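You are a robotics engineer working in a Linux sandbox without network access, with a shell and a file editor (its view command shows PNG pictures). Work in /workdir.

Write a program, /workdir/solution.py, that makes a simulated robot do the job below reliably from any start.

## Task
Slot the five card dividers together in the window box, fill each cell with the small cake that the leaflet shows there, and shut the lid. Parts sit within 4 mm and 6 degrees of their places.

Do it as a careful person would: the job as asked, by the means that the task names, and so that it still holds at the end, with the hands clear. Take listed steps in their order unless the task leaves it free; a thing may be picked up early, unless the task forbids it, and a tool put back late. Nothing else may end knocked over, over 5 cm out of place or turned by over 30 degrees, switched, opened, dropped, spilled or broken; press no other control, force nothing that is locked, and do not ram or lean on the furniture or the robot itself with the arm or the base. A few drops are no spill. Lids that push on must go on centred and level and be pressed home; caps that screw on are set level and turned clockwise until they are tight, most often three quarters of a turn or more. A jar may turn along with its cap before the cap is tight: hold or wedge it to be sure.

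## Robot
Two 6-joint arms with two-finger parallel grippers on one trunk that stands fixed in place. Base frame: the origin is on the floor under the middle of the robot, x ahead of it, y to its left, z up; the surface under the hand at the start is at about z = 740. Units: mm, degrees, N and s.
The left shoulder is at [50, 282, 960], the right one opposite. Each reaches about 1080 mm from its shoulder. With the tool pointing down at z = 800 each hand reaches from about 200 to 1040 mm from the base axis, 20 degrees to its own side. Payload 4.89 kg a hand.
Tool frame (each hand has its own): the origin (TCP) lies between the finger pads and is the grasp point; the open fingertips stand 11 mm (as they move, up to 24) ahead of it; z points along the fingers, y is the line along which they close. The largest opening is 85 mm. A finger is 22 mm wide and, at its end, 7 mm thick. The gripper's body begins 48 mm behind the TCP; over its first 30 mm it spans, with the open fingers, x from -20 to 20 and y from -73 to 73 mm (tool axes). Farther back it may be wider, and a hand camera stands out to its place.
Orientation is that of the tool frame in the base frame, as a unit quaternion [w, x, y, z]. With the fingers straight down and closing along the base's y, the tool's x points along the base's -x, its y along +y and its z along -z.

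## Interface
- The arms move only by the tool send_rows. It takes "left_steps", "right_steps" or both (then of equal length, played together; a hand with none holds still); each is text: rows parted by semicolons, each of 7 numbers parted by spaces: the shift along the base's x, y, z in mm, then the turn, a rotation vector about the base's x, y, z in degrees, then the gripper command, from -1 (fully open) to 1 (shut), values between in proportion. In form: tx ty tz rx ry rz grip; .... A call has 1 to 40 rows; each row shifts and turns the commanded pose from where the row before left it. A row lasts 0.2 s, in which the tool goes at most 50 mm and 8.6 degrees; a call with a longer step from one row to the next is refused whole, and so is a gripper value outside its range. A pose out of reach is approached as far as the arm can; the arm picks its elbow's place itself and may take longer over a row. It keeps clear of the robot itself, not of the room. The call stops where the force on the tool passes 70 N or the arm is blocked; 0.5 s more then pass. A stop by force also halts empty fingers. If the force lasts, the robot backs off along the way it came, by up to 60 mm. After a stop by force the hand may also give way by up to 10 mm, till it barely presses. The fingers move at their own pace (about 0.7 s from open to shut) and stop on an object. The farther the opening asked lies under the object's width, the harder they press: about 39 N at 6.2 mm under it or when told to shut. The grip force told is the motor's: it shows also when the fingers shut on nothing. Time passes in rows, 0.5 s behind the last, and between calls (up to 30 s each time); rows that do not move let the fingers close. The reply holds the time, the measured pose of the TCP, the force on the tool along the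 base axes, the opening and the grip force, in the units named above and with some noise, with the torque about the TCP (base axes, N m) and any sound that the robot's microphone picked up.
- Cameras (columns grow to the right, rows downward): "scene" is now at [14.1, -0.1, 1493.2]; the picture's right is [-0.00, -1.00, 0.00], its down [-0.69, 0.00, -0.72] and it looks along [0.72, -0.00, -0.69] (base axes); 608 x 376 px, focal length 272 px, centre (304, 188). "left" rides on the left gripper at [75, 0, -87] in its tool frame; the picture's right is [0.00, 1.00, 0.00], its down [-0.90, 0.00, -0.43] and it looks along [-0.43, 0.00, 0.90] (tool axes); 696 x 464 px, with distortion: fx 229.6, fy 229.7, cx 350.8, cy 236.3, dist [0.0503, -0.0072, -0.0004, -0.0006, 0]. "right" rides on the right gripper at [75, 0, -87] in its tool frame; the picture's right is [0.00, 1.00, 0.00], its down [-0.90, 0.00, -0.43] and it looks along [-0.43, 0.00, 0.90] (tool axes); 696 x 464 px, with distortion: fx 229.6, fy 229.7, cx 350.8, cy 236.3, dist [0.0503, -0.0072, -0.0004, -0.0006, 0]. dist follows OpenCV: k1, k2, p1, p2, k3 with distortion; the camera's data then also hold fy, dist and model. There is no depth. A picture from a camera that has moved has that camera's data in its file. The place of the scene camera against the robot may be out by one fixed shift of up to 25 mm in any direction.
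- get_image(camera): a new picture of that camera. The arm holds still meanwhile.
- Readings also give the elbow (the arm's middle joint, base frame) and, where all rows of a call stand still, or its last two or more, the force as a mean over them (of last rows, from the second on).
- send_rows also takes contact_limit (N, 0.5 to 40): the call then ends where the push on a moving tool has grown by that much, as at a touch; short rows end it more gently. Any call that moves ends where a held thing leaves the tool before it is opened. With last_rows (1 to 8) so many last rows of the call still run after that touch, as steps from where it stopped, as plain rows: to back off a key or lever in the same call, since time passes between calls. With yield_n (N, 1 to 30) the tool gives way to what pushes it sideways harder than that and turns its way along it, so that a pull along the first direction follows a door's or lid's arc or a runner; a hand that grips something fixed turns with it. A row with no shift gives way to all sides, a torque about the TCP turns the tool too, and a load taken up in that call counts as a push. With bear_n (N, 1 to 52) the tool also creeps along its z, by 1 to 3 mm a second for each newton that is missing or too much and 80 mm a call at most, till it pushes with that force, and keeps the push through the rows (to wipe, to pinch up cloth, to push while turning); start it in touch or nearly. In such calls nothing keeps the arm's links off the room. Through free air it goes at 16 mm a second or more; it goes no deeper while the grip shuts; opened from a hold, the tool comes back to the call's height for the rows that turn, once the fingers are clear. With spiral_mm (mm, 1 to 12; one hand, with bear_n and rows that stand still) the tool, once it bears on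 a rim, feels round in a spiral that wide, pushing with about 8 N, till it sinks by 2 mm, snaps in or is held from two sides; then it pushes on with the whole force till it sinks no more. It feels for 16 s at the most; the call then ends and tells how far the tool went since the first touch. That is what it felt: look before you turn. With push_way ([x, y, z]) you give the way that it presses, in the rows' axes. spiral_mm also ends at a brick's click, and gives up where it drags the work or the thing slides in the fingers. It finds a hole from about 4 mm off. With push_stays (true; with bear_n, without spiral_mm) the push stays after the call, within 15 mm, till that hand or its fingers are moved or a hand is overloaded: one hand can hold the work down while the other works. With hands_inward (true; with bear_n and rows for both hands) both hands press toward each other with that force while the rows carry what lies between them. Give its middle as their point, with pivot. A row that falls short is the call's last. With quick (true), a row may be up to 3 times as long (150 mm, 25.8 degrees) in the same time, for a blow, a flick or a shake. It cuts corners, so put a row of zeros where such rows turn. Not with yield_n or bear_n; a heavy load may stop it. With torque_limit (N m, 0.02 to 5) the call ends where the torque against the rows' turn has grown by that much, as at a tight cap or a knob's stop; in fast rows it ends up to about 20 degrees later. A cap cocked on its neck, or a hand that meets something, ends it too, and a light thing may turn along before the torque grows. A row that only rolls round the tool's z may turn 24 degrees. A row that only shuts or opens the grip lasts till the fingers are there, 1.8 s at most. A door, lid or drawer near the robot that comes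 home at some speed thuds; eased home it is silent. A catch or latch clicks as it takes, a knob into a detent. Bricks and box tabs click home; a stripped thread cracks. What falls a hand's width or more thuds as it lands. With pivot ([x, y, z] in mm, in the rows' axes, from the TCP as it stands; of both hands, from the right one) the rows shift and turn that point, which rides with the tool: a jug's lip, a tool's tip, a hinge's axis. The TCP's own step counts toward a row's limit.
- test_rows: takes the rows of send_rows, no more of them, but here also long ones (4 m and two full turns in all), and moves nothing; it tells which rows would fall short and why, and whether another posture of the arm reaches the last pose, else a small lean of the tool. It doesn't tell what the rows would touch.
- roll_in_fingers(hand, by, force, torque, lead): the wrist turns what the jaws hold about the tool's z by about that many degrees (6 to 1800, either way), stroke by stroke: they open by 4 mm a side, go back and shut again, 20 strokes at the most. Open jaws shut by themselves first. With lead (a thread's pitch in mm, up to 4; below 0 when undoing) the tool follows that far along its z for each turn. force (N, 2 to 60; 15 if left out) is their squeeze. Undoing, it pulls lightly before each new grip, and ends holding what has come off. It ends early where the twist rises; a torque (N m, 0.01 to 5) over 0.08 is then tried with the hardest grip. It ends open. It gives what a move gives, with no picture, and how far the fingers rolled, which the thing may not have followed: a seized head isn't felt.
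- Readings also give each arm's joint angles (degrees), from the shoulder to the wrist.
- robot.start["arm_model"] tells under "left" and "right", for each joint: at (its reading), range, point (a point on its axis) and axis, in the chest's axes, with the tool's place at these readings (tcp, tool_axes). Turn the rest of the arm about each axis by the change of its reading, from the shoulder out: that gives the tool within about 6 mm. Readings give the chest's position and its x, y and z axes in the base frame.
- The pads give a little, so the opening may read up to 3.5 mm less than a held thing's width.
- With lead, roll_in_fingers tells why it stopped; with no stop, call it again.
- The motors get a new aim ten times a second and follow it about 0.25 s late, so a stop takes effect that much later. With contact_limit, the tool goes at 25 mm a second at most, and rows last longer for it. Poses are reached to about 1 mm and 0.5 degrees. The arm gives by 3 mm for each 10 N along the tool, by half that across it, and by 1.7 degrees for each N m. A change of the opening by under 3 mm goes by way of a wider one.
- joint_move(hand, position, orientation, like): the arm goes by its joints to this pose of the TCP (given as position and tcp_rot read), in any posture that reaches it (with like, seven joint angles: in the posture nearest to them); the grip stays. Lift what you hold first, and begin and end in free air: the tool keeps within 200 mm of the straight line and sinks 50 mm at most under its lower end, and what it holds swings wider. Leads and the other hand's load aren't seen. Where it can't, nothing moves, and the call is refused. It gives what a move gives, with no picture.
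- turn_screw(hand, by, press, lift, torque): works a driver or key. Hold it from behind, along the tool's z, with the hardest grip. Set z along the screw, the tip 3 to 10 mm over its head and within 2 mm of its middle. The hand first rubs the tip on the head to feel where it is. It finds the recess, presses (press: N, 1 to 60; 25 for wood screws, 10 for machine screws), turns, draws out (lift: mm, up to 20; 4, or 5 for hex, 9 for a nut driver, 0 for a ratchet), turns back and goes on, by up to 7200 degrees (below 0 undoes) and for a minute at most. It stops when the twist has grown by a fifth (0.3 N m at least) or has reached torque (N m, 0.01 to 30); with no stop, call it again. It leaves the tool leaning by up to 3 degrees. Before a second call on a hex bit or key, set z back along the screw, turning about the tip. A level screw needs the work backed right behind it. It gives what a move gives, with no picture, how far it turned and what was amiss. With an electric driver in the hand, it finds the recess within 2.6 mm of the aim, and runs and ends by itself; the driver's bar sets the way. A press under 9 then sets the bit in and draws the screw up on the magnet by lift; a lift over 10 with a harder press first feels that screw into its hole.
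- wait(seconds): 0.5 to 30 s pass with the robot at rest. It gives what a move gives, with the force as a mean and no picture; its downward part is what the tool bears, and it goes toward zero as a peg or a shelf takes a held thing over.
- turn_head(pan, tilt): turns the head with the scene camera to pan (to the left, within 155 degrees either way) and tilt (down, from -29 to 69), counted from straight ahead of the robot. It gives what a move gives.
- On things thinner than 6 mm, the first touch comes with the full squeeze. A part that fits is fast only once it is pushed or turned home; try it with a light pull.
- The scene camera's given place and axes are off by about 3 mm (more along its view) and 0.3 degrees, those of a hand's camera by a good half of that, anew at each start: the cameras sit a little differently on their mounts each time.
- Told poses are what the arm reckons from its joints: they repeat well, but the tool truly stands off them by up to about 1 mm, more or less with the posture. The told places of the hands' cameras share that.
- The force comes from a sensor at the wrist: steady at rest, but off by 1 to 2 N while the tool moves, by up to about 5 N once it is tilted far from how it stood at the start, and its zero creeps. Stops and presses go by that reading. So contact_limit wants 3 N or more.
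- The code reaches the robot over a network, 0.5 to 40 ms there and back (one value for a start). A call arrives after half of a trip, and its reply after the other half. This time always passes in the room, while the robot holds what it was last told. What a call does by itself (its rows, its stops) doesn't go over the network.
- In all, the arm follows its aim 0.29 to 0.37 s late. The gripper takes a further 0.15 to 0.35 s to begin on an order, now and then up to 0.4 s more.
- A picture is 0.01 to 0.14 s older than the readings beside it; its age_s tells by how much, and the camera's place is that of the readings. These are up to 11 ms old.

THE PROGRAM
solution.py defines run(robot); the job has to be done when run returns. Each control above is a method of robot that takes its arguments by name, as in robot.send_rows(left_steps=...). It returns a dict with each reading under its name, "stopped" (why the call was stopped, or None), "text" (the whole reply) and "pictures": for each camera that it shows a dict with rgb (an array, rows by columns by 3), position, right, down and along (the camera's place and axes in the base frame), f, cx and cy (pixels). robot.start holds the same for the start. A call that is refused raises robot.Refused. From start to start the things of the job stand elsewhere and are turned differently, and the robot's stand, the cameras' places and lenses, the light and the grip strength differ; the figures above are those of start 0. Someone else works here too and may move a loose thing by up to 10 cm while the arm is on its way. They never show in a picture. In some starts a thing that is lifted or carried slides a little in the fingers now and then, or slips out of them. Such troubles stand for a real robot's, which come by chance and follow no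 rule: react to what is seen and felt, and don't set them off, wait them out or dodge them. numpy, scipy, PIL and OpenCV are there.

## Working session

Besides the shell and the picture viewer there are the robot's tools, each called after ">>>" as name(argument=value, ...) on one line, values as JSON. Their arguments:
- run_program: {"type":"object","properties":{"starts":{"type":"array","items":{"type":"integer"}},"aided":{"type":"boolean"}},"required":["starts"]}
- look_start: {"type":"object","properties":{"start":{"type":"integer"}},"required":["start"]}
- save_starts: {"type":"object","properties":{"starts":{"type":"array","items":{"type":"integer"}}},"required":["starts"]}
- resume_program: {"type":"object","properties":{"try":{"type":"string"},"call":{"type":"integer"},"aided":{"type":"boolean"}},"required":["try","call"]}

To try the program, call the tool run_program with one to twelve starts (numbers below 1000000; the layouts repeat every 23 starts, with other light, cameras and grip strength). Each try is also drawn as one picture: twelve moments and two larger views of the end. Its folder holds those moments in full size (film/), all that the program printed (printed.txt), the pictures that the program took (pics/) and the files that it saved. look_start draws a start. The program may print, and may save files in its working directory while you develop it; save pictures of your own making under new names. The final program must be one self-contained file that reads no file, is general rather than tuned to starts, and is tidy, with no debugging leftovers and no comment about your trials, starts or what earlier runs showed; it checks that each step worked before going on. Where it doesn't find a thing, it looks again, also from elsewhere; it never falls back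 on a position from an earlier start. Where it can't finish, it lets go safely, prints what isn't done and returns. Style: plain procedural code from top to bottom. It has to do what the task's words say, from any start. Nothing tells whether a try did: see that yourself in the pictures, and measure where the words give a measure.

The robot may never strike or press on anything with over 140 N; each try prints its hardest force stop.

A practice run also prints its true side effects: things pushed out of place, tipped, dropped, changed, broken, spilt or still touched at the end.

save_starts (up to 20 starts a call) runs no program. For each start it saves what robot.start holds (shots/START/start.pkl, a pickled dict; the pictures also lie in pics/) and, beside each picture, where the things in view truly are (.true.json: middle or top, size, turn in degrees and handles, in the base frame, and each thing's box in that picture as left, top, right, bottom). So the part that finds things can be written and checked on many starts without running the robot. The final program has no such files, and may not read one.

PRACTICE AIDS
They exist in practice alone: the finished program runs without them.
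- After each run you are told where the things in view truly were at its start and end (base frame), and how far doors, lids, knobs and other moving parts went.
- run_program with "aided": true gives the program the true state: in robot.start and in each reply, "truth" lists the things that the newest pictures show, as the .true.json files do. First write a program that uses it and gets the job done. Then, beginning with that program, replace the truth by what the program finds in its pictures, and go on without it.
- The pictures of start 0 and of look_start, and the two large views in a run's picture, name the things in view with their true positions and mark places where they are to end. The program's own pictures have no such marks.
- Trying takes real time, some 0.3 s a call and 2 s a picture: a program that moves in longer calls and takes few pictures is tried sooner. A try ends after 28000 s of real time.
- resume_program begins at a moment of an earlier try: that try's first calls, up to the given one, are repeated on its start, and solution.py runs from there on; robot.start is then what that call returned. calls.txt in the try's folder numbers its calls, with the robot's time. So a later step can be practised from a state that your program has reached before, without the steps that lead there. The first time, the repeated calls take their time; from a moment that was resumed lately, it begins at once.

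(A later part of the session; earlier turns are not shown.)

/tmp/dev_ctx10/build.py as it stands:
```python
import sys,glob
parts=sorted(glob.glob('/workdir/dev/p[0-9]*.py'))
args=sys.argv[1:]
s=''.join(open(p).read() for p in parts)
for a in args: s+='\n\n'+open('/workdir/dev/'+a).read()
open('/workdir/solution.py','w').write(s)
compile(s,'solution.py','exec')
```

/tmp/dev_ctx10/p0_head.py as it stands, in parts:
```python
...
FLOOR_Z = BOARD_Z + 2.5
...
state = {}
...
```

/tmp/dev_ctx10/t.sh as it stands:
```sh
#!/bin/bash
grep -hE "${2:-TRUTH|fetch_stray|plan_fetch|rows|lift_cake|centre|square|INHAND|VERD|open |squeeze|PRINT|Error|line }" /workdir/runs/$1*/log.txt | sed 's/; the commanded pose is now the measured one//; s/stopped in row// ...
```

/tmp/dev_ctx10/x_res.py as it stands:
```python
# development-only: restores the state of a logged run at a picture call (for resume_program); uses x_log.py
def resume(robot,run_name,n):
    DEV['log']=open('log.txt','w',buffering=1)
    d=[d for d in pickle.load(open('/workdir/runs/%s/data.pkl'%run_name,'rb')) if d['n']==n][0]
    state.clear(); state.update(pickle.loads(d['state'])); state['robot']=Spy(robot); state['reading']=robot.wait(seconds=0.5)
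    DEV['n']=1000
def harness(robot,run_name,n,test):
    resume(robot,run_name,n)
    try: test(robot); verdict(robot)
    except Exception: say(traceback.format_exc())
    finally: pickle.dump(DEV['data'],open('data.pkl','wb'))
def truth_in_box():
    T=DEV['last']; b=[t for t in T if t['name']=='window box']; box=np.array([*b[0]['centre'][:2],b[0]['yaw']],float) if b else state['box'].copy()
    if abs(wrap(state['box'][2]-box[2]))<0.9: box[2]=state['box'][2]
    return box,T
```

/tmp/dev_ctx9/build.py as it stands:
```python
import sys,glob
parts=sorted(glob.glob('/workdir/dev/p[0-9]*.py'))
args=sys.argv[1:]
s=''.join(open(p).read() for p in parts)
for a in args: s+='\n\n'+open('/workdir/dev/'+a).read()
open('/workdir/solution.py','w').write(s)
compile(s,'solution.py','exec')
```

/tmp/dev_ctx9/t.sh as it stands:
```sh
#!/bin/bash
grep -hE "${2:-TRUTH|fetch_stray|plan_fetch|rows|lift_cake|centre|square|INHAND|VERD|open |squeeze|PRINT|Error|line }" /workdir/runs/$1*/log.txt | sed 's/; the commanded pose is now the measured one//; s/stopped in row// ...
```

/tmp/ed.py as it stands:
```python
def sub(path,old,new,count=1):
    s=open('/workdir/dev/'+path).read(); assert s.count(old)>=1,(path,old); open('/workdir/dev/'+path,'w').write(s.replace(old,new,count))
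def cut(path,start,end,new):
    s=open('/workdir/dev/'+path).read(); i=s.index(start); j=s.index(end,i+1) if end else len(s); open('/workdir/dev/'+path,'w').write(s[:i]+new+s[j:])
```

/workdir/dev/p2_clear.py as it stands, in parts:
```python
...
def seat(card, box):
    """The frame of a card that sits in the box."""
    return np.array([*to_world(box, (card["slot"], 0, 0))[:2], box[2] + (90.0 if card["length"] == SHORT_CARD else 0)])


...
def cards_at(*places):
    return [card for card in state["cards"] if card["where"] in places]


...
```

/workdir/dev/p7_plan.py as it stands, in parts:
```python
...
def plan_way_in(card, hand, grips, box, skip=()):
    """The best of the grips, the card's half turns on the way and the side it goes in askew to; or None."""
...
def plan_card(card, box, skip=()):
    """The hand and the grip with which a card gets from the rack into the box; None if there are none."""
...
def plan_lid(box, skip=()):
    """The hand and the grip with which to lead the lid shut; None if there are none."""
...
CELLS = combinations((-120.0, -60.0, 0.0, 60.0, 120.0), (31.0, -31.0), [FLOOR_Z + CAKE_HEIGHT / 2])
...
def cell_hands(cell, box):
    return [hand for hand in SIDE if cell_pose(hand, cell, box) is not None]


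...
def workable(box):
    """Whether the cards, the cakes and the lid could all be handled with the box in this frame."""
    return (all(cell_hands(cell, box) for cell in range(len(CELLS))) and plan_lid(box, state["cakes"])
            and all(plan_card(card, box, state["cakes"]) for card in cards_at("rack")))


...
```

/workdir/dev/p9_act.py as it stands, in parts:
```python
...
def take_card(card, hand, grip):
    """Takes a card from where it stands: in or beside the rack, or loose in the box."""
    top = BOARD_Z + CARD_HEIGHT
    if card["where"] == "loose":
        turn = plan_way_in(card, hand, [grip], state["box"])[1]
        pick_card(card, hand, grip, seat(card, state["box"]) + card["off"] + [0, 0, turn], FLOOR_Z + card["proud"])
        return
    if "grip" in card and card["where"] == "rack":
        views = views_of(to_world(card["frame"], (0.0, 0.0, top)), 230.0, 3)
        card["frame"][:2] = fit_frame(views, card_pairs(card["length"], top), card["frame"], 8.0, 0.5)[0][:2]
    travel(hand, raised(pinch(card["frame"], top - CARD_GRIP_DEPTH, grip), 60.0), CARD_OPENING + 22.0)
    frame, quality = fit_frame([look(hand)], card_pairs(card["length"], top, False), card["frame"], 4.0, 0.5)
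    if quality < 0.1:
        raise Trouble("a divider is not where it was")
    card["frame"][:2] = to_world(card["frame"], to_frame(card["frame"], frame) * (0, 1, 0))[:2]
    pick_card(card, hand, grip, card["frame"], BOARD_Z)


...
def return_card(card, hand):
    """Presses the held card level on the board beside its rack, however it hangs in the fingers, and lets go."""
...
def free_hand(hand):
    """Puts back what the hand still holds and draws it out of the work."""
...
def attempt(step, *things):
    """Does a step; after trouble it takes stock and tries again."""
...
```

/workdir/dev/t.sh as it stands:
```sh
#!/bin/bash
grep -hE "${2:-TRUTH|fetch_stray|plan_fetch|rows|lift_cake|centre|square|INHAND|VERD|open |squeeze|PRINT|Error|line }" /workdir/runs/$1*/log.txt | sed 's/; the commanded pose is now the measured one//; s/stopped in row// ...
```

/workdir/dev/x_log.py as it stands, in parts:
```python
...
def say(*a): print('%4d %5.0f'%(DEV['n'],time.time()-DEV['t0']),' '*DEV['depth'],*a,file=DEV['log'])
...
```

```bash
cd /workdir; dev/t.sh 044 . 200 | head -30
```

```text
    1  take_card <card 90 [ 712.9 -215.1   -0. ] loose> right [-20.   0.  -0.]
    7   rows right [732.1  48.2 818.5] F [-0.9 -0.4  0. ] w 17.9 g 0.0 
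   11  return_card <card 90 [ 712.9 -215.1   -0. ] hand> right
   11   rows right [732.6  48.2 878.9] F [-0.6  0.1  0. ] w 0.0 g 21.7 STOP  1 (right hand): the held thing left the tool
   11  take_stock
   11   free_hand left
   12   free_hand right
   12   look_round
   35    fit_frame 5 [750.8 139.  -89.1] moved [-1.2 -4.   0.9] q0.43 
   40    = note_cakes True 
       <chocolate [804.6 372.5 771. ] t0 q0.88 table>
       <yam [ 764.2 -260.6  759. ] t0 q0.85 table>
       <chocolate [918.  337.3 771. ] t0 q0.84 table>
       <sesame [ 939.2 -170.   771. ] t0 q0.81 table>
       <sesame [970.2 411.4 759. ] t0 q0.74 table>
       <steamed [738.2 439.  771. ] t0 q0.76 table>
       <steamed [651.3 315.2 771. ] t0 q0.75 table>
       <coconut [722.5 348.1 771. ] t0 q0.64 table>
       <coconut [ 836.1 -306.8  759. ] t0 q0.71 table>
       <None [ 913.1 -304.8  759. ] t180 q0.52 table>
   52   fit_frame 3 [750.8 139.4 -89.2] moved [ 0.   0.4 -0.1] q0.53 
   52    fit_frame 1 [750.7 142.6 -89. ] moved [-0.2  3.2  0.2] q0.46 TRUE(windo [752. 140. 775.] yaw-89 t0) TRUE(long  [752. 139. 769.] yaw-89 t0)
   52   = note_card None 0.0 box off [-0.  0.  0.] proud 0.0
   52    fit_frame 1 [749.1 229.7   1.3] moved [-0.5  0.3  0.5] q0.61 TRUE(short [751. 229. 769.] yaw1 t1)
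   52   = note_card None -90.0 box off [-0.   0.   0.5] proud 0.0
   52    fit_frame 1 [750.4 169.7   2. ] moved [0.  0.2 1.1] q0.58 TRUE(short [751. 169. 769.] yaw1 t2)
   52   = note_card None -30.0 box off [0.  0.  1.1] proud 0.0
   52    fit_frame 1 [751.4 109.    0.5] moved [ 0.1 -0.4 -0.4] q0.64 TRUE(short [752. 109. 769.] yaw0 t0)
   52   = note_card None 30.0 box off [ 0.  -0.  -0.4] proud 0.0
   52    fit_frame 1 [752.5  49.1   1.9] moved [ 0.4 -0.4  1.1] q0.58 TRUE(short [754.  49. 790.] yaw2 t21)
```

```bash
cd /workdir; dev/t.sh 044 . 200 | sed -n '31,70p'
```

```text
   52   = note_card None 90.0 loose off [ 0.  -0.   1.1] proud 25.4
   60  take_card <card 90 [ 712.9 -215.1   -0. ] loose> right [-20.   0.  -0.]
   66   rows right [731.7  49.  818.5] F [-0.4 -0.3  0.1] w 17.9 g 0.0 
   70  return_card <card 90 [ 712.9 -215.1   -0. ] hand> right
   80   rows right [ 695.6 -199.4  805.3] F [-0.3  0.2  0.7] w 2.3 g 21.4 STOP  35 touch
   82  take_card <card 90 [ 712.9 -200.1    0. ] rack> right [-20.   0.  -0.]
   90   fit_frame 3 [ 717.7 -200.8   -0.2] moved [ 4.8 -0.7 -0.2] q0.18 
   93   fit_frame 1 [ 715.5 -200.4   -0. ] moved [-2.2  0.4 -0. ] q0.40 TRUE(short [ 718. -200.  766.] yaw0 t0)
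   96   rows right [ 697.9 -200.4  791.4] F [-0.4  0.2  0.9] w 18.2 g 0.0 
  100  lower_card <card 90 [ 717.7 -200.4    0. ] hand> right [-20.   0.  -0.]
  106   INHAND short divider [0.7 1.1 0.6] tilt 0
  106   fit_frame 1 [751.9 139.3 -89.1] moved [ 1.  -0.1  0. ] q0.64 TRUE(windo [752. 140. 775.] yaw-89 t0) TRUE(long  [752. 139. 769.] yaw-89 t0) TRUE(short [751. 169. 769.] yaw1 t3)
  109   rows right [735.2  57.9 827.7] F [ 0.2 -0.7  1.1] w 2.3 g 21.1 
  113   INHAND short divider [-0.4  0.6  0.4] tilt 0
  113   fit_frame 1 [751.2 139.8 -89.2] moved [-0.7  0.5 -0. ] q0.61 TRUE(windo [752. 140. 775.] yaw-89 t0) TRUE(long  [752. 139. 769.] yaw-89 t0) TRUE(short [751. 169. 769.] yaw1 t3)
  118    rows right [734.   49.8 794.5] F [-0.3 -0.6  0.8] w 2.3 g 21.0 STOP  25 touch
  118   = sink 1.18 
  121   fit_frame 1 [751.1 139.1 -89.3] moved [-0.  -0.7 -0.1] q0.50 TRUE(windo [752. 140. 775.] yaw-89 t0) TRUE(long  [752. 141. 769.] yaw-89 t0) TRUE(short [752. 110. 769.] yaw0 t2)
  122    fit_frame 1 [752.9  48.4   0.9] moved [ 0.6 -0.8  0.2] q0.49 TRUE(short [754.  50. 769.] yaw1 t0)
  122   = note_card None 90.0 box off [ 0.  -0.   0.2] proud 0.0
  131  fit_frame 3 [751.  139.4 -89.2] moved [-0.2  0.2  0.1] q0.49 
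  131   fit_frame 1 [753.1 136.9 -89.1] moved [ 2.1 -2.5  0.1] q0.44 TRUE(windo [752. 140. 775.] yaw-89 t0) TRUE(long  [752. 141. 769.] yaw-89 t0)
  131  = note_card None 0.0 box off [ 0. -0.  0.] proud 0.0
  131   fit_frame 1 [749.5 231.1   1.5] moved [-0.3  1.7  0.8] q0.62 TRUE(short [751. 230. 769.] yaw1 t2)
  131  = note_card None -90.0 box off [-0.   0.   0.8] proud 0.0
  131   fit_frame 1 [750.3 170.8   1.8] moved [-0.2  1.4  1. ] q0.53 TRUE(short [751. 170. 769.] yaw1 t0)
  131  = note_card None -30.0 box off [-0.  0.  1.] proud 0.0
  131   fit_frame 1 [751.5 110.4   0.5] moved [ 0.2  1.  -0.3] q0.63 TRUE(short [752. 110. 769.] yaw0 t2)
  131  = note_card None 30.0 box off [ 0.   0.  -0.3] proud 0.0
  131   fit_frame 1 [752.1  50.8   2.1] moved [-0.1  1.4  1.4] q0.57 TRUE(short [754.  50. 769.] yaw1 t0)
  131  = note_card None 90.0 box off [-0.   0.   1.4] proud 0.0
  139  VERDICT n=15 lo(-1.0,0.0,0 y0 t0) sh(-0.0,0.2,0 y0 t2) sh(-0.0,-0.6,0 y0 t0) sh(-0.0,-0.4,0 y-1 t2) sh(0.0,0.8,0 y0 t0) !!ste(-57.3,-65.6,-2 t0) !!ste(-181.1,23.1,-2 t0) !!ses(371.5,151.8,
```

```bash
cd /workdir; python3 - <<'E'
exec(open('/tmp/ed.py').read())
sub('p9_act.py','''        turn = plan_way_in(card, hand, [grip], state["box"])[1]
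        pick_card(card, hand, grip, seat(card, state["box"]) + card["off"] + [0, 0, turn], FLOOR_Z + card["proud"])
''','''        frame = seat(card, state["box"]) + card["off"] + [0.0, 0.0, plan_way_in(card, hand, [grip], state["box"])[1]]
        pick_card(card, hand, grip, frame, FLOOR_Z + card["proud"] - 5.0)
''')
E
cat > dev/x_t9.py <<'E'
import os
exec(open('/workdir/dev/x_log.py').read()); exec(open('/workdir/dev/x_res.py').read())
_pc=pick_card; ODD={}
def pick_card(card,hand,grip,frame,foot):
    _pc(card,hand,grip+(0,0,ODD['tilt']),frame,foot+ODD['dz']); card['grip']=grip
def test(robot):
    for card in state['cards']: card['rack']=card['frame'].copy()
    for card,ways in ((state['cards'][0],((0,0),(4,-4),(-6,5),(0,9),(0,0))),(state['cards'][1],((0,0),(8,3),(-8,-6),(18,0),(-18,0),(0,10),(0,0)))):
        for tilt,dz in ways:
            ODD.update(tilt=tilt,dz=dz); say('TEST',tilt,dz)
            hand,grip=plan_card(card,state['box'])
            try: take_card(card,hand,grip); return_card(card,hand)
            except Trouble as t: say('TROUBLE',t); free_hand(hand)
        ODD.update(tilt=0,dz=0); attempt(set_card,card)
def run(robot):
    harness(robot,'041_start185',120,test)
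E
python3 dev/build.py x_t9.py
```

```text
(no output)
```

>>> resume_program(try="041_start185", call=120, aided=true)

```text
start 185: the program ran to its end; ended at 653 s after 297 calls; force stops 0; side effects: none; picture: runs/045_start185/film.png
truly, at the start (base frame, mm): window box middle [795.0, 72.0, 775.0], turned 1.0 degrees; long divider middle [788.0, -60.0, 766.0], turned 0.0 degrees; short divider middle [713.0, -98.0, 766.0], turned 0.0 degrees; short divider middle [713.0, -136.0, 766.0], turned 0.0 degrees; short divider middle [713.0, -174.0, 766.0], turned 0.0 degrees; short divider middle [713.0, -212.0, 766.0], turned 0.0 degrees; steamed cake middle [653.0, 317.0, 771.0], turned -24.0 degrees; steamed cake middle [740.0, 215.0, 771.0], turned 43.0 degrees; sesame ball middle [939.0, -168.0, 771.0], turned 11.0 degrees; sesame ball middle [972.0, 413.0, 759.0], turned -47.0 degrees; coconut cake middle [724.0, 350.0, 771.0], turned -66.0 degrees; coconut cake middle [836.0, -306.0, 759.0], turned 156.0 degrees; chocolate cake middle [920.0, 339.0, 771.0], turned 86.0 degrees; chocolate cake middle [655.0, 249.0, 771.0], turned -103.0 degrees; yam cake middle [764.0, -260.0, 759.0], turned -40.0 degrees; yam cake middle [913.0, -304.0, 759.0], turned -76.0 degrees
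truly, at the end (base frame, mm): window box middle [757.0, 144.0, 775.0], turned -89.0 degrees; long divider middle [790.0, -72.0, 766.0], turned 0.0 degrees; short divider middle [713.0, -98.0, 766.0], turned 0.0 degrees; short divider middle [713.0, -136.0, 766.0], turned 0.0 degrees; short divider middle [713.0, -174.0, 766.0], turned 0.0 degrees; short divider middle [713.0, -212.0, 766.0], turned 0.0 degrees; steamed cake middle [653.0, 317.0, 771.0], turned -24.0 degrees; steamed cake middle [741.0, 441.0, 771.0], turned 42.0 degrees; sesame ball middle [939.0, -168.0, 771.0], turned 11.0 degrees; sesame ball middle [972.0, 413.0, 759.0], turned -47.0 degrees; coconut cake middle [724.0, 350.0, 771.0], turned -66.0 degrees; coconut cake middle [836.0, -306.0, 759.0], turned 156.0 degrees; chocolate cake middle [920.0, 339.0, 771.0], turned 86.0 degrees; chocolate cake middle [807.0, 374.0, 771.0], turned -103.0 degrees; yam cake middle [764.0, -260.0, 759.0], turned -40.0 degrees; yam cake middle [913.0, -304.0, 759.0], turned -76.0 degrees
Trouble: the right hand was stopped: stopped in row 1 (right hand): the held thing left the tool; the commanded pose is now the measured one
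Trouble: there is no place at which the arms reach the whole box
Trouble: there is no place at which the arms reach the whole box
Trouble: there is no place at which the arms reach the whole box
Trouble: there is no place at which the arms reach the whole box
Trouble: there is no place at which the arms reach the whole box
```

```bash
cd /workdir; dev/t.sh 045 "TEST|TROU|PRINT|touch|fit_frame|INHAND|Error" 170 | sed 's/TRUE(windo[^)]*)//'
```

```text
  113  TEST 0 0
  115   fit_frame 1 [784.1 -61.1  -0.1] moved [-3.9 -0.4 -0.1] q0.35 TRUE(long  [788. -60. 766.] yaw0 t0)
  136  TEST 4 -4
  145   fit_frame 3 [786.8 -73.4  -0. ] moved [-1.2  0.3 -0. ] q0.33 
  148   fit_frame 1 [786.1 -73.3   0.3] moved [-0.7  0.1  0.3] q0.37 TRUE(long  [789. -73. 766.] yaw0 t0)
  171  TEST -6 5
  179   fit_frame 3 [788.  -73.8   0. ] moved [ 0.1 -0.1  0. ] q0.33 
  182   fit_frame 1 [786.9 -73.5   0.3] moved [-1.1  0.2  0.3] q0.36 TRUE(long  [790. -73. 766.] yaw0 t0)
  205  TEST 0 9
  213   fit_frame 3 [787.2 -73.6  -0.1] moved [-0.7  0.2 -0.1] q0.33 
  216   fit_frame 1 [786.6 -73.7   0. ] moved [-0.6 -0.2  0. ] q0.38 TRUE(long  [790. -73. 766.] yaw0 t0)
  237  TEST 0 0
  245   fit_frame 3 [788.3 -74.   -0. ] moved [ 0.4 -0.3 -0. ] q0.33 
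  248   fit_frame 1 [788.1 -74.    0.1] moved [-0.2  0.1  0.1] q0.35 TRUE(long  [791. -73. 766.] yaw0 t0)
  279   fit_frame 3 [787.6 -73.5  -0. ] moved [-0.3  0.2 -0. ] q0.33 
  283   fit_frame 1 [786.7 -73.3   0.2] moved [-0.9  0.2  0.2] q0.37 TRUE(long  [790. -73. 766.] yaw0 t0)
  320    fit_frame 5 [755.3 142.7 -88.9] moved [ 0.3  5.7 -1.4] q0.36 
  368    fit_frame 5 [755.6 142.7 -88.8] moved [ 0.6  5.7 -1.3] q0.37 
  418    fit_frame 5 [755.3 142.9 -88.9] moved [ 0.3  5.9 -1.4] q0.35 
  467    fit_frame 5 [755.2 142.7 -88.9] moved [ 0.2  5.7 -1.4] q0.36 
  514    fit_frame 5 [755.6 142.5 -88.9] moved [ 0.6  5.5 -1.4] q0.37 
```

```bash
cd /workdir; dev/t.sh 045 "." 170 | grep -v "^ *<" | sed 's/TRUE(windo[^)]*)//' | sed -n '1,60p' | grep -v fit_frame
```

```text
  113  TEST 0 0
  113  take_card <card 0 [787.9 -60.7  -0. ] rack> right [ 0.  0. -0.]
  119   rows right [787.5 -60.8 791.2] F [-0.8 -0.8  0.1] w 17.9 g 0.1 
  124  return_card <card 0 [787.9 -61.1  -0. ] hand> right
  132   rows right [787.6 -73.5 791.3] F [-0.4  0.   0.2] w 2.3 g 21.4 
  134   rows right [788.3 -73.  791. ] F [-0.3 -0.4  1. ] w 2.3 g 21.2 STOP  6 touch
  136  TEST 4 -4
  136  take_card <card 0 [787.9 -73.7  -0. ] rack> right [ 0.  0. -0.]
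  151   rows right [785.3 -73.  786. ] F [-0.7  0.   0.6] w 18.2 g 0.1 
  155  return_card <card 0 [786.8 -73.3  -0. ] hand> right
  165   rows right [788.4 -73.  791.8] F [-0.9 -1.4  1.7] w 2.3 g 22.4 
  168   rows right [788.4 -73.5 786.3] F [-0.5  0.1  0.9] w 2.3 g 21.7 STOP  8 touch
  171  TEST -6 5
  171  take_card <card 0 [787.9 -73.7  -0. ] rack> right [ 0.  0. -0.]
  186   rows right [790.5 -73.5 795.8] F [-0.6 -0.6  0.5] w 17.5 g 0.0 
  191  return_card <card 0 [788.  -73.5  -0. ] hand> right
  201   rows right [787.1 -73.8 795.4] F [-4.4 -0.4  9.2] w 2.3 g 21.2 
  202   rows right [787.7 -73.2 795.2] F [-1.2 -0.6  3.3] w 2.3 g 21.1 STOP  3 touch
  205  TEST 0 9
  205  take_card <card 0 [787.9 -73.7  -0. ] rack> right [ 0.  0. -0.]
  220   rows right [786.4 -74.  799.5] F [ 0.2 -1.1 -0.5] w 17.5 g 0.0 
  224  return_card <card 0 [787.2 -73.7  -0. ] hand> right
  234   rows right [787.6 -73.5 799.7] F [-0.8 -0.4  1.1] w 2.3 g 21.1 STOP  40 touch
  237  TEST 0 0
  237  take_card <card 0 [787.9 -73.7  -0. ] rack> right [ 0.  0. -0.]
  251   rows right [788.8 -73.9 790.8] F [-0.8 -0.2  0.4] w 17.9 g 0.0 
  256  return_card <card 0 [788.3 -74.   -0. ] hand> right
  265   rows right [787.9 -73.8 791.5] F [-0.8 -0.2  1.2] w 2.3 g 21.3 
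  268   rows right [788.  -73.7 790.8] F [0.8 0.1 0.8] w 2.3 g 20.7 STOP  6 touch
  271  take_card <card 0 [787.9 -73.7  -0. ] rack> right [ 0.  0. -0.]
  287   rows right [787.3 -73.4 790.6] F [-0.1 -0.5 -0.1] w 18.2 g 0.0 
  291  lower_card <card 0 [787.6 -73.3  -0. ] hand> right [ 0.  0. -0.]
  292   rows right [787.1 -73.1 850.6] F [-0.5 -0.6  0.4] w 0.0 g 20.3 STOP  1 (right hand): the held thing left the tool
  292  take_stock
  292   free_hand left
  293   free_hand right
  295   look_round
  325    = note_cakes True 
  336   = plan_box None 
  336  take_stock
  336   free_hand left
  344   free_hand right
  344   look_round
  373    = note_cakes True 
  383   = plan_box None 
  383  take_stock
  383   free_hand left
```

```bash
cd /workdir; python3 - <<'E'
exec(open('/tmp/ed.py').read())
sub('p7_plan.py','''    return (all(cell_hands(cell, box) for cell in range(len(CELLS))) and plan_lid(box, state["cakes"])
            and all(plan_card(card, box, state["cakes"]) for card in cards_at("rack")))''','''    cards = cards_at("rack", "lost")
    return (all(cell_hands(cell, box) for cell in range(len(CELLS))) and plan_lid(box, state["cakes"])
            and all(plan_card(card, box, state["cakes"] + cards[:index]) for index, card in enumerate(cards)))''')
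E
sed -i 's/((0,0),(4,-4),(-6,5),(0,9),(0,0))/((5,0),)/' dev/x_t9.py; python3 dev/build.py x_t9.py
```

```text
(no output)
```

>>> resume_program(try="041_start185", call=120, aided=true)

```text
start 185: the program ran to its end; ended at 661 s after 284 calls; force stops 0; side effects: none; picture: runs/046_start185/film.png
truly, at the start (base frame, mm): window box middle [795.0, 72.0, 775.0], turned 1.0 degrees; long divider middle [788.0, -60.0, 766.0], turned 0.0 degrees; short divider middle [713.0, -98.0, 766.0], turned 0.0 degrees; short divider middle [713.0, -136.0, 766.0], turned 0.0 degrees; short divider middle [713.0, -174.0, 766.0], turned 0.0 degrees; short divider middle [713.0, -212.0, 766.0], turned 0.0 degrees; steamed cake middle [653.0, 317.0, 771.0], turned -24.0 degrees; steamed cake middle [740.0, 215.0, 771.0], turned 43.0 degrees; sesame ball middle [939.0, -168.0, 771.0], turned 11.0 degrees; sesame ball middle [972.0, 413.0, 759.0], turned -47.0 degrees; coconut cake middle [724.0, 350.0, 771.0], turned -66.0 degrees; coconut cake middle [836.0, -306.0, 759.0], turned 156.0 degrees; chocolate cake middle [920.0, 339.0, 771.0], turned 86.0 degrees; chocolate cake middle [655.0, 249.0, 771.0], turned -103.0 degrees; yam cake middle [764.0, -260.0, 759.0], turned -40.0 degrees; yam cake middle [913.0, -304.0, 759.0], turned -76.0 degrees
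truly, at the end (base frame, mm): window box middle [758.0, 138.0, 775.0], turned -88.0 degrees; long divider middle [758.0, 137.0, 769.0], turned -88.0 degrees; short divider middle [755.0, 227.0, 769.0], turned 1.0 degrees; short divider middle [713.0, -136.0, 766.0], turned 0.0 degrees; short divider middle [713.0, -174.0, 766.0], turned 0.0 degrees; short divider middle [713.0, -212.0, 766.0], turned 0.0 degrees; steamed cake middle [653.0, 317.0, 771.0], turned -24.0 degrees; steamed cake middle [741.0, 441.0, 771.0], turned 42.0 degrees; sesame ball middle [939.0, -168.0, 771.0], turned 11.0 degrees; sesame ball middle [972.0, 413.0, 759.0], turned -47.0 degrees; coconut cake middle [724.0, 350.0, 771.0], turned -66.0 degrees; coconut cake middle [836.0, -306.0, 759.0], turned 156.0 degrees; chocolate cake middle [807.0, 374.0, 771.0], turned -103.0 degrees; yam cake middle [764.0, -260.0, 759.0], turned -40.0 degrees; yam cake middle [913.0, -304.0, 759.0], turned -76.0 degrees; small cake board middle [788.0, 130.0, 751.0], turned -90.0 degrees
```

```bash
cd /workdir; dev/t.sh 046 "TEST|TROU|PRINT|touch|fit_frame|INHAND|Error|left the" 170 | sed 's/TRUE(windo[^)]*)//'
```

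```text
    1  TEST 5 0
    3   fit_frame 1 [785.3 -61.2  -0. ] moved [-2.7 -0.5 -0. ] q0.36 TRUE(long  [788. -60. 766.] yaw0 t0)
   40   fit_frame 3 [786.  -73.6  -0.3] moved [-2.   0.1 -0.3] q0.33 
   44   fit_frame 1 [785.2 -73.5  -0.1] moved [-0.7  0.2 -0.1] q0.39 TRUE(long  [788. -73. 766.] yaw0 t0)
   59   INHAND long divider [-1.8 -0.1  0.8] tilt 0
   59   fit_frame 1 [757.  139.5 -89.2] moved [ 1.2 -0.7 -0.3] q0.62  TRUE(long  [755. 138. 829.] yaw-106 t0)
   68   INHAND long divider [-1.8  0.3 -0. ] tilt 0
   68   fit_frame 1 [758.7 139.9 -88.1] moved [1.8 0.4 1.1] q0.57  TRUE(long  [757. 138. 805.] yaw-89 t0)
   79   fit_frame 1 [758.5 139.6 -88.1] moved [-0.2 -0.3  0. ] q0.58  TRUE(long  [758. 138. 769.] yaw-88 t0)
   79    fit_frame 1 [758.7 139.4 -88.3] moved [ 0.1 -0.3 -0.2] q0.61  TRUE(long  [758. 138. 769.] yaw-88 t0)
   79  TEST 0 0
   86   fit_frame 1 [708.6 -98.5  -0.2] moved [-4.3  0.2 -0.2] q0.45 TRUE(short [713. -98. 766.] yaw0 t0)
  110  TEST 8 3
  123   fit_frame 3 [712.6 -86.4   0. ] moved [-0.4 -0.7  0.1] q0.20 
  129   fit_frame 1 [709.5 -85.7   0.1] moved [-3.1  0.7  0.2] q0.47 TRUE(short [713. -85. 766.] yaw0 t0)
  151  TEST -8 -6
  162   fit_frame 3 [713.5 -87.4  -0.4] moved [ 0.6 -1.7 -0.4] q0.20 
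  168   fit_frame 1 [710.5 -86.2   0.2] moved [-3.   1.1  0.2] q0.43 TRUE(short [714. -86. 766.] yaw0 t0)
  191  TEST 18 0
  203   fit_frame 3 [713.8 -86.2   0.1] moved [ 0.8 -0.5  0.1] q0.19 
  208   fit_frame 1 [711.6 -85.1   0.1] moved [-2.2  1.   0.1] q0.45 TRUE(short [715. -85. 766.] yaw0 t0)
  231  TEST -18 0
  241   fit_frame 3 [713.5 -87.1  -0. ] moved [ 0.5 -1.4  0. ] q0.21 
  247   fit_frame 1 [711.  -85.8  -0.1] moved [-2.5  1.2 -0.1] q0.46 TRUE(short [714. -86. 766.] yaw0 t0)
  269  TEST 0 10
  279   fit_frame 3 [710.7 -87.3   0.1] moved [-2.2 -1.6  0.1] q0.21 
  285   fit_frame 1 [708.5 -86.3   0.4] moved [-2.3  1.1  0.4] q0.47 TRUE(short [711. -86. 766.] yaw0 t0)
  291   rows left [690.3 -86.1 841.1] F [0.7 0.5 0.3] w 0.0 g 21.7 STOP  3 (left hand): the held thing left the tool
  291  TROUBLE the left hand was stopped:  3 (left hand): the held thing left the tool
  292  TEST 0 0
  294   fit_frame 1 [708.3 -86.5  -0.1] moved [-2.4 -0.3 -0.1] q0.46 TRUE(short [709. -86. 766.] yaw0 t0)
  322   fit_frame 3 [711.3 -86.6  -0.3] moved [-1.7 -0.9 -0.3] q0.20 
  328   fit_frame 1 [708.1 -85.9  -0.1] moved [-3.1  0.6 -0.1] q0.47 TRUE(short [712. -85. 766.] yaw0 t0)
  340   INHAND short divider [ 0.2  1.1 -0.1] tilt 1
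  340   fit_frame 1 [757.2 138.1 -88.1] moved [-1.3 -1.5  0. ] q0.50  TRUE(long  [758. 138. 769.] yaw-88 t0)
  347   INHAND short divider [-0.2  0.8 -0.3] tilt 0
  347   fit_frame 1 [756.9 137.  -88.4] moved [-0.3 -1.2 -0.4] q0.55  TRUE(long  [758. 138. 769.] yaw-88 t0)
  355   fit_frame 1 [756.6 137.5 -88.1] moved [-0.3  0.5  0.3] q0.42  TRUE(long  [758. 137. 769.] yaw-88 t0)
  355    fit_frame 1 [752.5 226.4   1.4] moved [-1.1 -1.  -0.5] q0.51 TRUE(short [755. 227. 769.] yaw1 t0)
```

```bash
cd /workdir; grep -n "PRINT a cake is not" runs/041_start184/log.txt | head; dev/t.sh 041_start184 "." 190 | grep -v "^ *<" | grep -B7 -A1 "a cake is not" | head -80
```

```text
284: 633   836  PRINT a cake is not where it was
324: 685   891  PRINT a cake is not where it was
386: 764   979  PRINT a cake is not where it was
426: 816  1035  PRINT a cake is not where it was
466: 868  1088  PRINT a cake is not where it was
  823    fit_frame 1 [770.3  77.3 -74.8] moved [-0.9 -0.3 -0.1] q0.52 TRUE(windo [771.  77. 775.] yaw-75 t0) TRUE(long  [771.  78. 769.] yaw-75 t0) TRUE(short [779.  49. 769.] yaw15 t0)
  823    fit_level <yam [832.  -29.8 834.1] t0 q0.79 hand> moved [-0.6 -0.1  0. ] inbox [119.6  31.5 834.1] TRUE(yam c [834. -30. 835.] yaw-86 t0)
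  827    rows right [830.7 -29.8 808.1] F [-1.3  1.3  1.1] w 40.0 g 0.7 
  830    fit_level <yam [833.3 -32.3 773.5] t0 q0.82 cell> moved [ 1.6 -2.   0. ] inbox [122.3  32.1 773.5] TRUE(yam c [834. -32. 774.] yaw-86 t0)
  830  fill_cell 9
  830   take_cake <yam [640.9 262.4 771. ] t0 q0.85 table> left [ 642.1  264.6  794.2 -120.     6. ]
  836  PRINT Trouble:
  836  PRINT a cake is not where it was
  836  take_stock
--
  885   fit_level <sesame [726.  127.5 773.5] t0 q0.83 cell> moved [ 0.8 -0.2  0. ] inbox [-59.6 -30.3 773.5] TRUE(sesam [725. 128. 774.] yaw56 t0)
  885   fit_level <yam [833.2 -31.6 773.5] t0 q0.83 cell> moved [ 1.  -1.9  0. ] inbox [122.1  31.5 773.5] TRUE(yam c [834. -32. 774.] yaw-86 t0)
  886   fit_level <coconut [802.3  86.3 773.5] t0 q0.70 cell> moved [1.6 0.2 0. ] inbox [  0.2  32.6 773.5] TRUE(cocon [802.  86. 774.] yaw21 t0)
  886   fit_level <coconut [742.1  69.  773.5] t0 q0.73 cell> moved [ 1.2 -0.8  0. ] inbox [  1.1 -30.1 773.5] TRUE(cocon [742.  69. 774.] yaw176 t0)
  887  fill_cell 9
  887   take_cake <yam [641.  262.3 771. ] t0 q0.85 table> left [ 642.2  264.4  794.2 -120.     6. ]
  891  PRINT Trouble:
  891  PRINT a cake is not where it was
  891  take_stock
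--
  974   fit_level <sesame [725.9 127.7 773.5] t0 q0.83 cell> moved [0.4 0.3 0. ] inbox [-59.8 -30.2 773.5] TRUE(sesam [725. 128. 774.] yaw56 t0)
  975   fit_level <yam [833.1 -31.5 773.5] t0 q0.83 cell> moved [0.5 0.1 0. ] inbox [122.   31.4 773.5] TRUE(yam c [834. -32. 774.] yaw-86 t0)
  975   fit_level <coconut [802.3  86.2 773.5] t0 q0.70 cell> moved [ 0.2 -0.2  0. ] inbox [  0.3  32.6 773.5] TRUE(cocon [802.  86. 774.] yaw21 t0)
  975   fit_level <coconut [742.2  68.9 773.5] t0 q0.73 cell> moved [ 0.1 -0.   0. ] inbox [  1.2 -30.  773.5] TRUE(cocon [742.  69. 774.] yaw176 t0)
  976  fill_cell 9
  976   take_cake <yam [641.1 262.4 771. ] t0 q0.84 table> left [ 642.3  264.5  794.2 -120.     6. ]
  979  PRINT Trouble:
  979  PRINT a cake is not where it was
  979  take_stock
--
 1030   fit_level <sesame [725.6 127.5 773.5] t0 q0.83 cell> moved [-0.4 -0.3  0. ] inbox [-59.6 -30.7 773.5] TRUE(sesam [725. 128. 774.] yaw56 t0)
 1030   fit_level <yam [833.2 -31.5 773.5] t0 q0.83 cell> moved [ 0.  -0.1  0. ] inbox [122.1  31.4 773.5] TRUE(yam c [834. -32. 774.] yaw-86 t0)
 1030   fit_level <coconut [802.2  86.4 773.5] t0 q0.70 cell> moved [-0.2  0.1  0. ] inbox [  0.2  32.5 773.5] TRUE(cocon [802.  86. 774.] yaw21 t0)
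 1031   fit_level <coconut [742.2  68.9 773.5] t0 q0.72 cell> moved [-0.1 -0.1  0. ] inbox [  1.3 -30.  773.5] TRUE(cocon [742.  69. 774.] yaw176 t0)
 1031  fill_cell 9
 1031   take_cake <yam [640.9 262.5 771. ] t0 q0.85 table> left [ 642.1  264.6  794.2 -120.     6. ]
 1035  PRINT Trouble:
 1035  PRINT a cake is not where it was
 1035  take_stock
--
 1083   fit_level <sesame [725.9 127.6 773.5] t0 q0.82 cell> moved [0.4 0.2 0. ] inbox [-59.7 -30.2 773.5] TRUE(sesam [725. 128. 774.] yaw56 t0)
 1084   fit_level <yam [833.1 -31.8 773.5] t0 q0.82 cell> moved [ 0.  -0.1  0. ] inbox [122.2  31.4 773.5] TRUE(yam c [834. -32. 774.] yaw-86 t0)
 1084   fit_level <coconut [802.4  86.3 773.5] t0 q0.71 cell> moved [0.3 0.1 0. ] inbox [  0.2  32.8 773.5] TRUE(cocon [802.  86. 774.] yaw21 t0)
 1084   fit_level <coconut [742.2  68.9 773.5] t0 q0.71 cell> moved [0.1 0.1 0. ] inbox [  1.2 -29.9 773.5] TRUE(cocon [742.  69. 774.] yaw176 t0)
 1085  fill_cell 9
 1085   take_cake <yam [641.  262.2 771. ] t0 q0.84 table> left [ 642.2  264.3  794.2 -120.     6. ]
 1088  PRINT Trouble:
 1088  PRINT a cake is not where it was
 1088  take_stock
```

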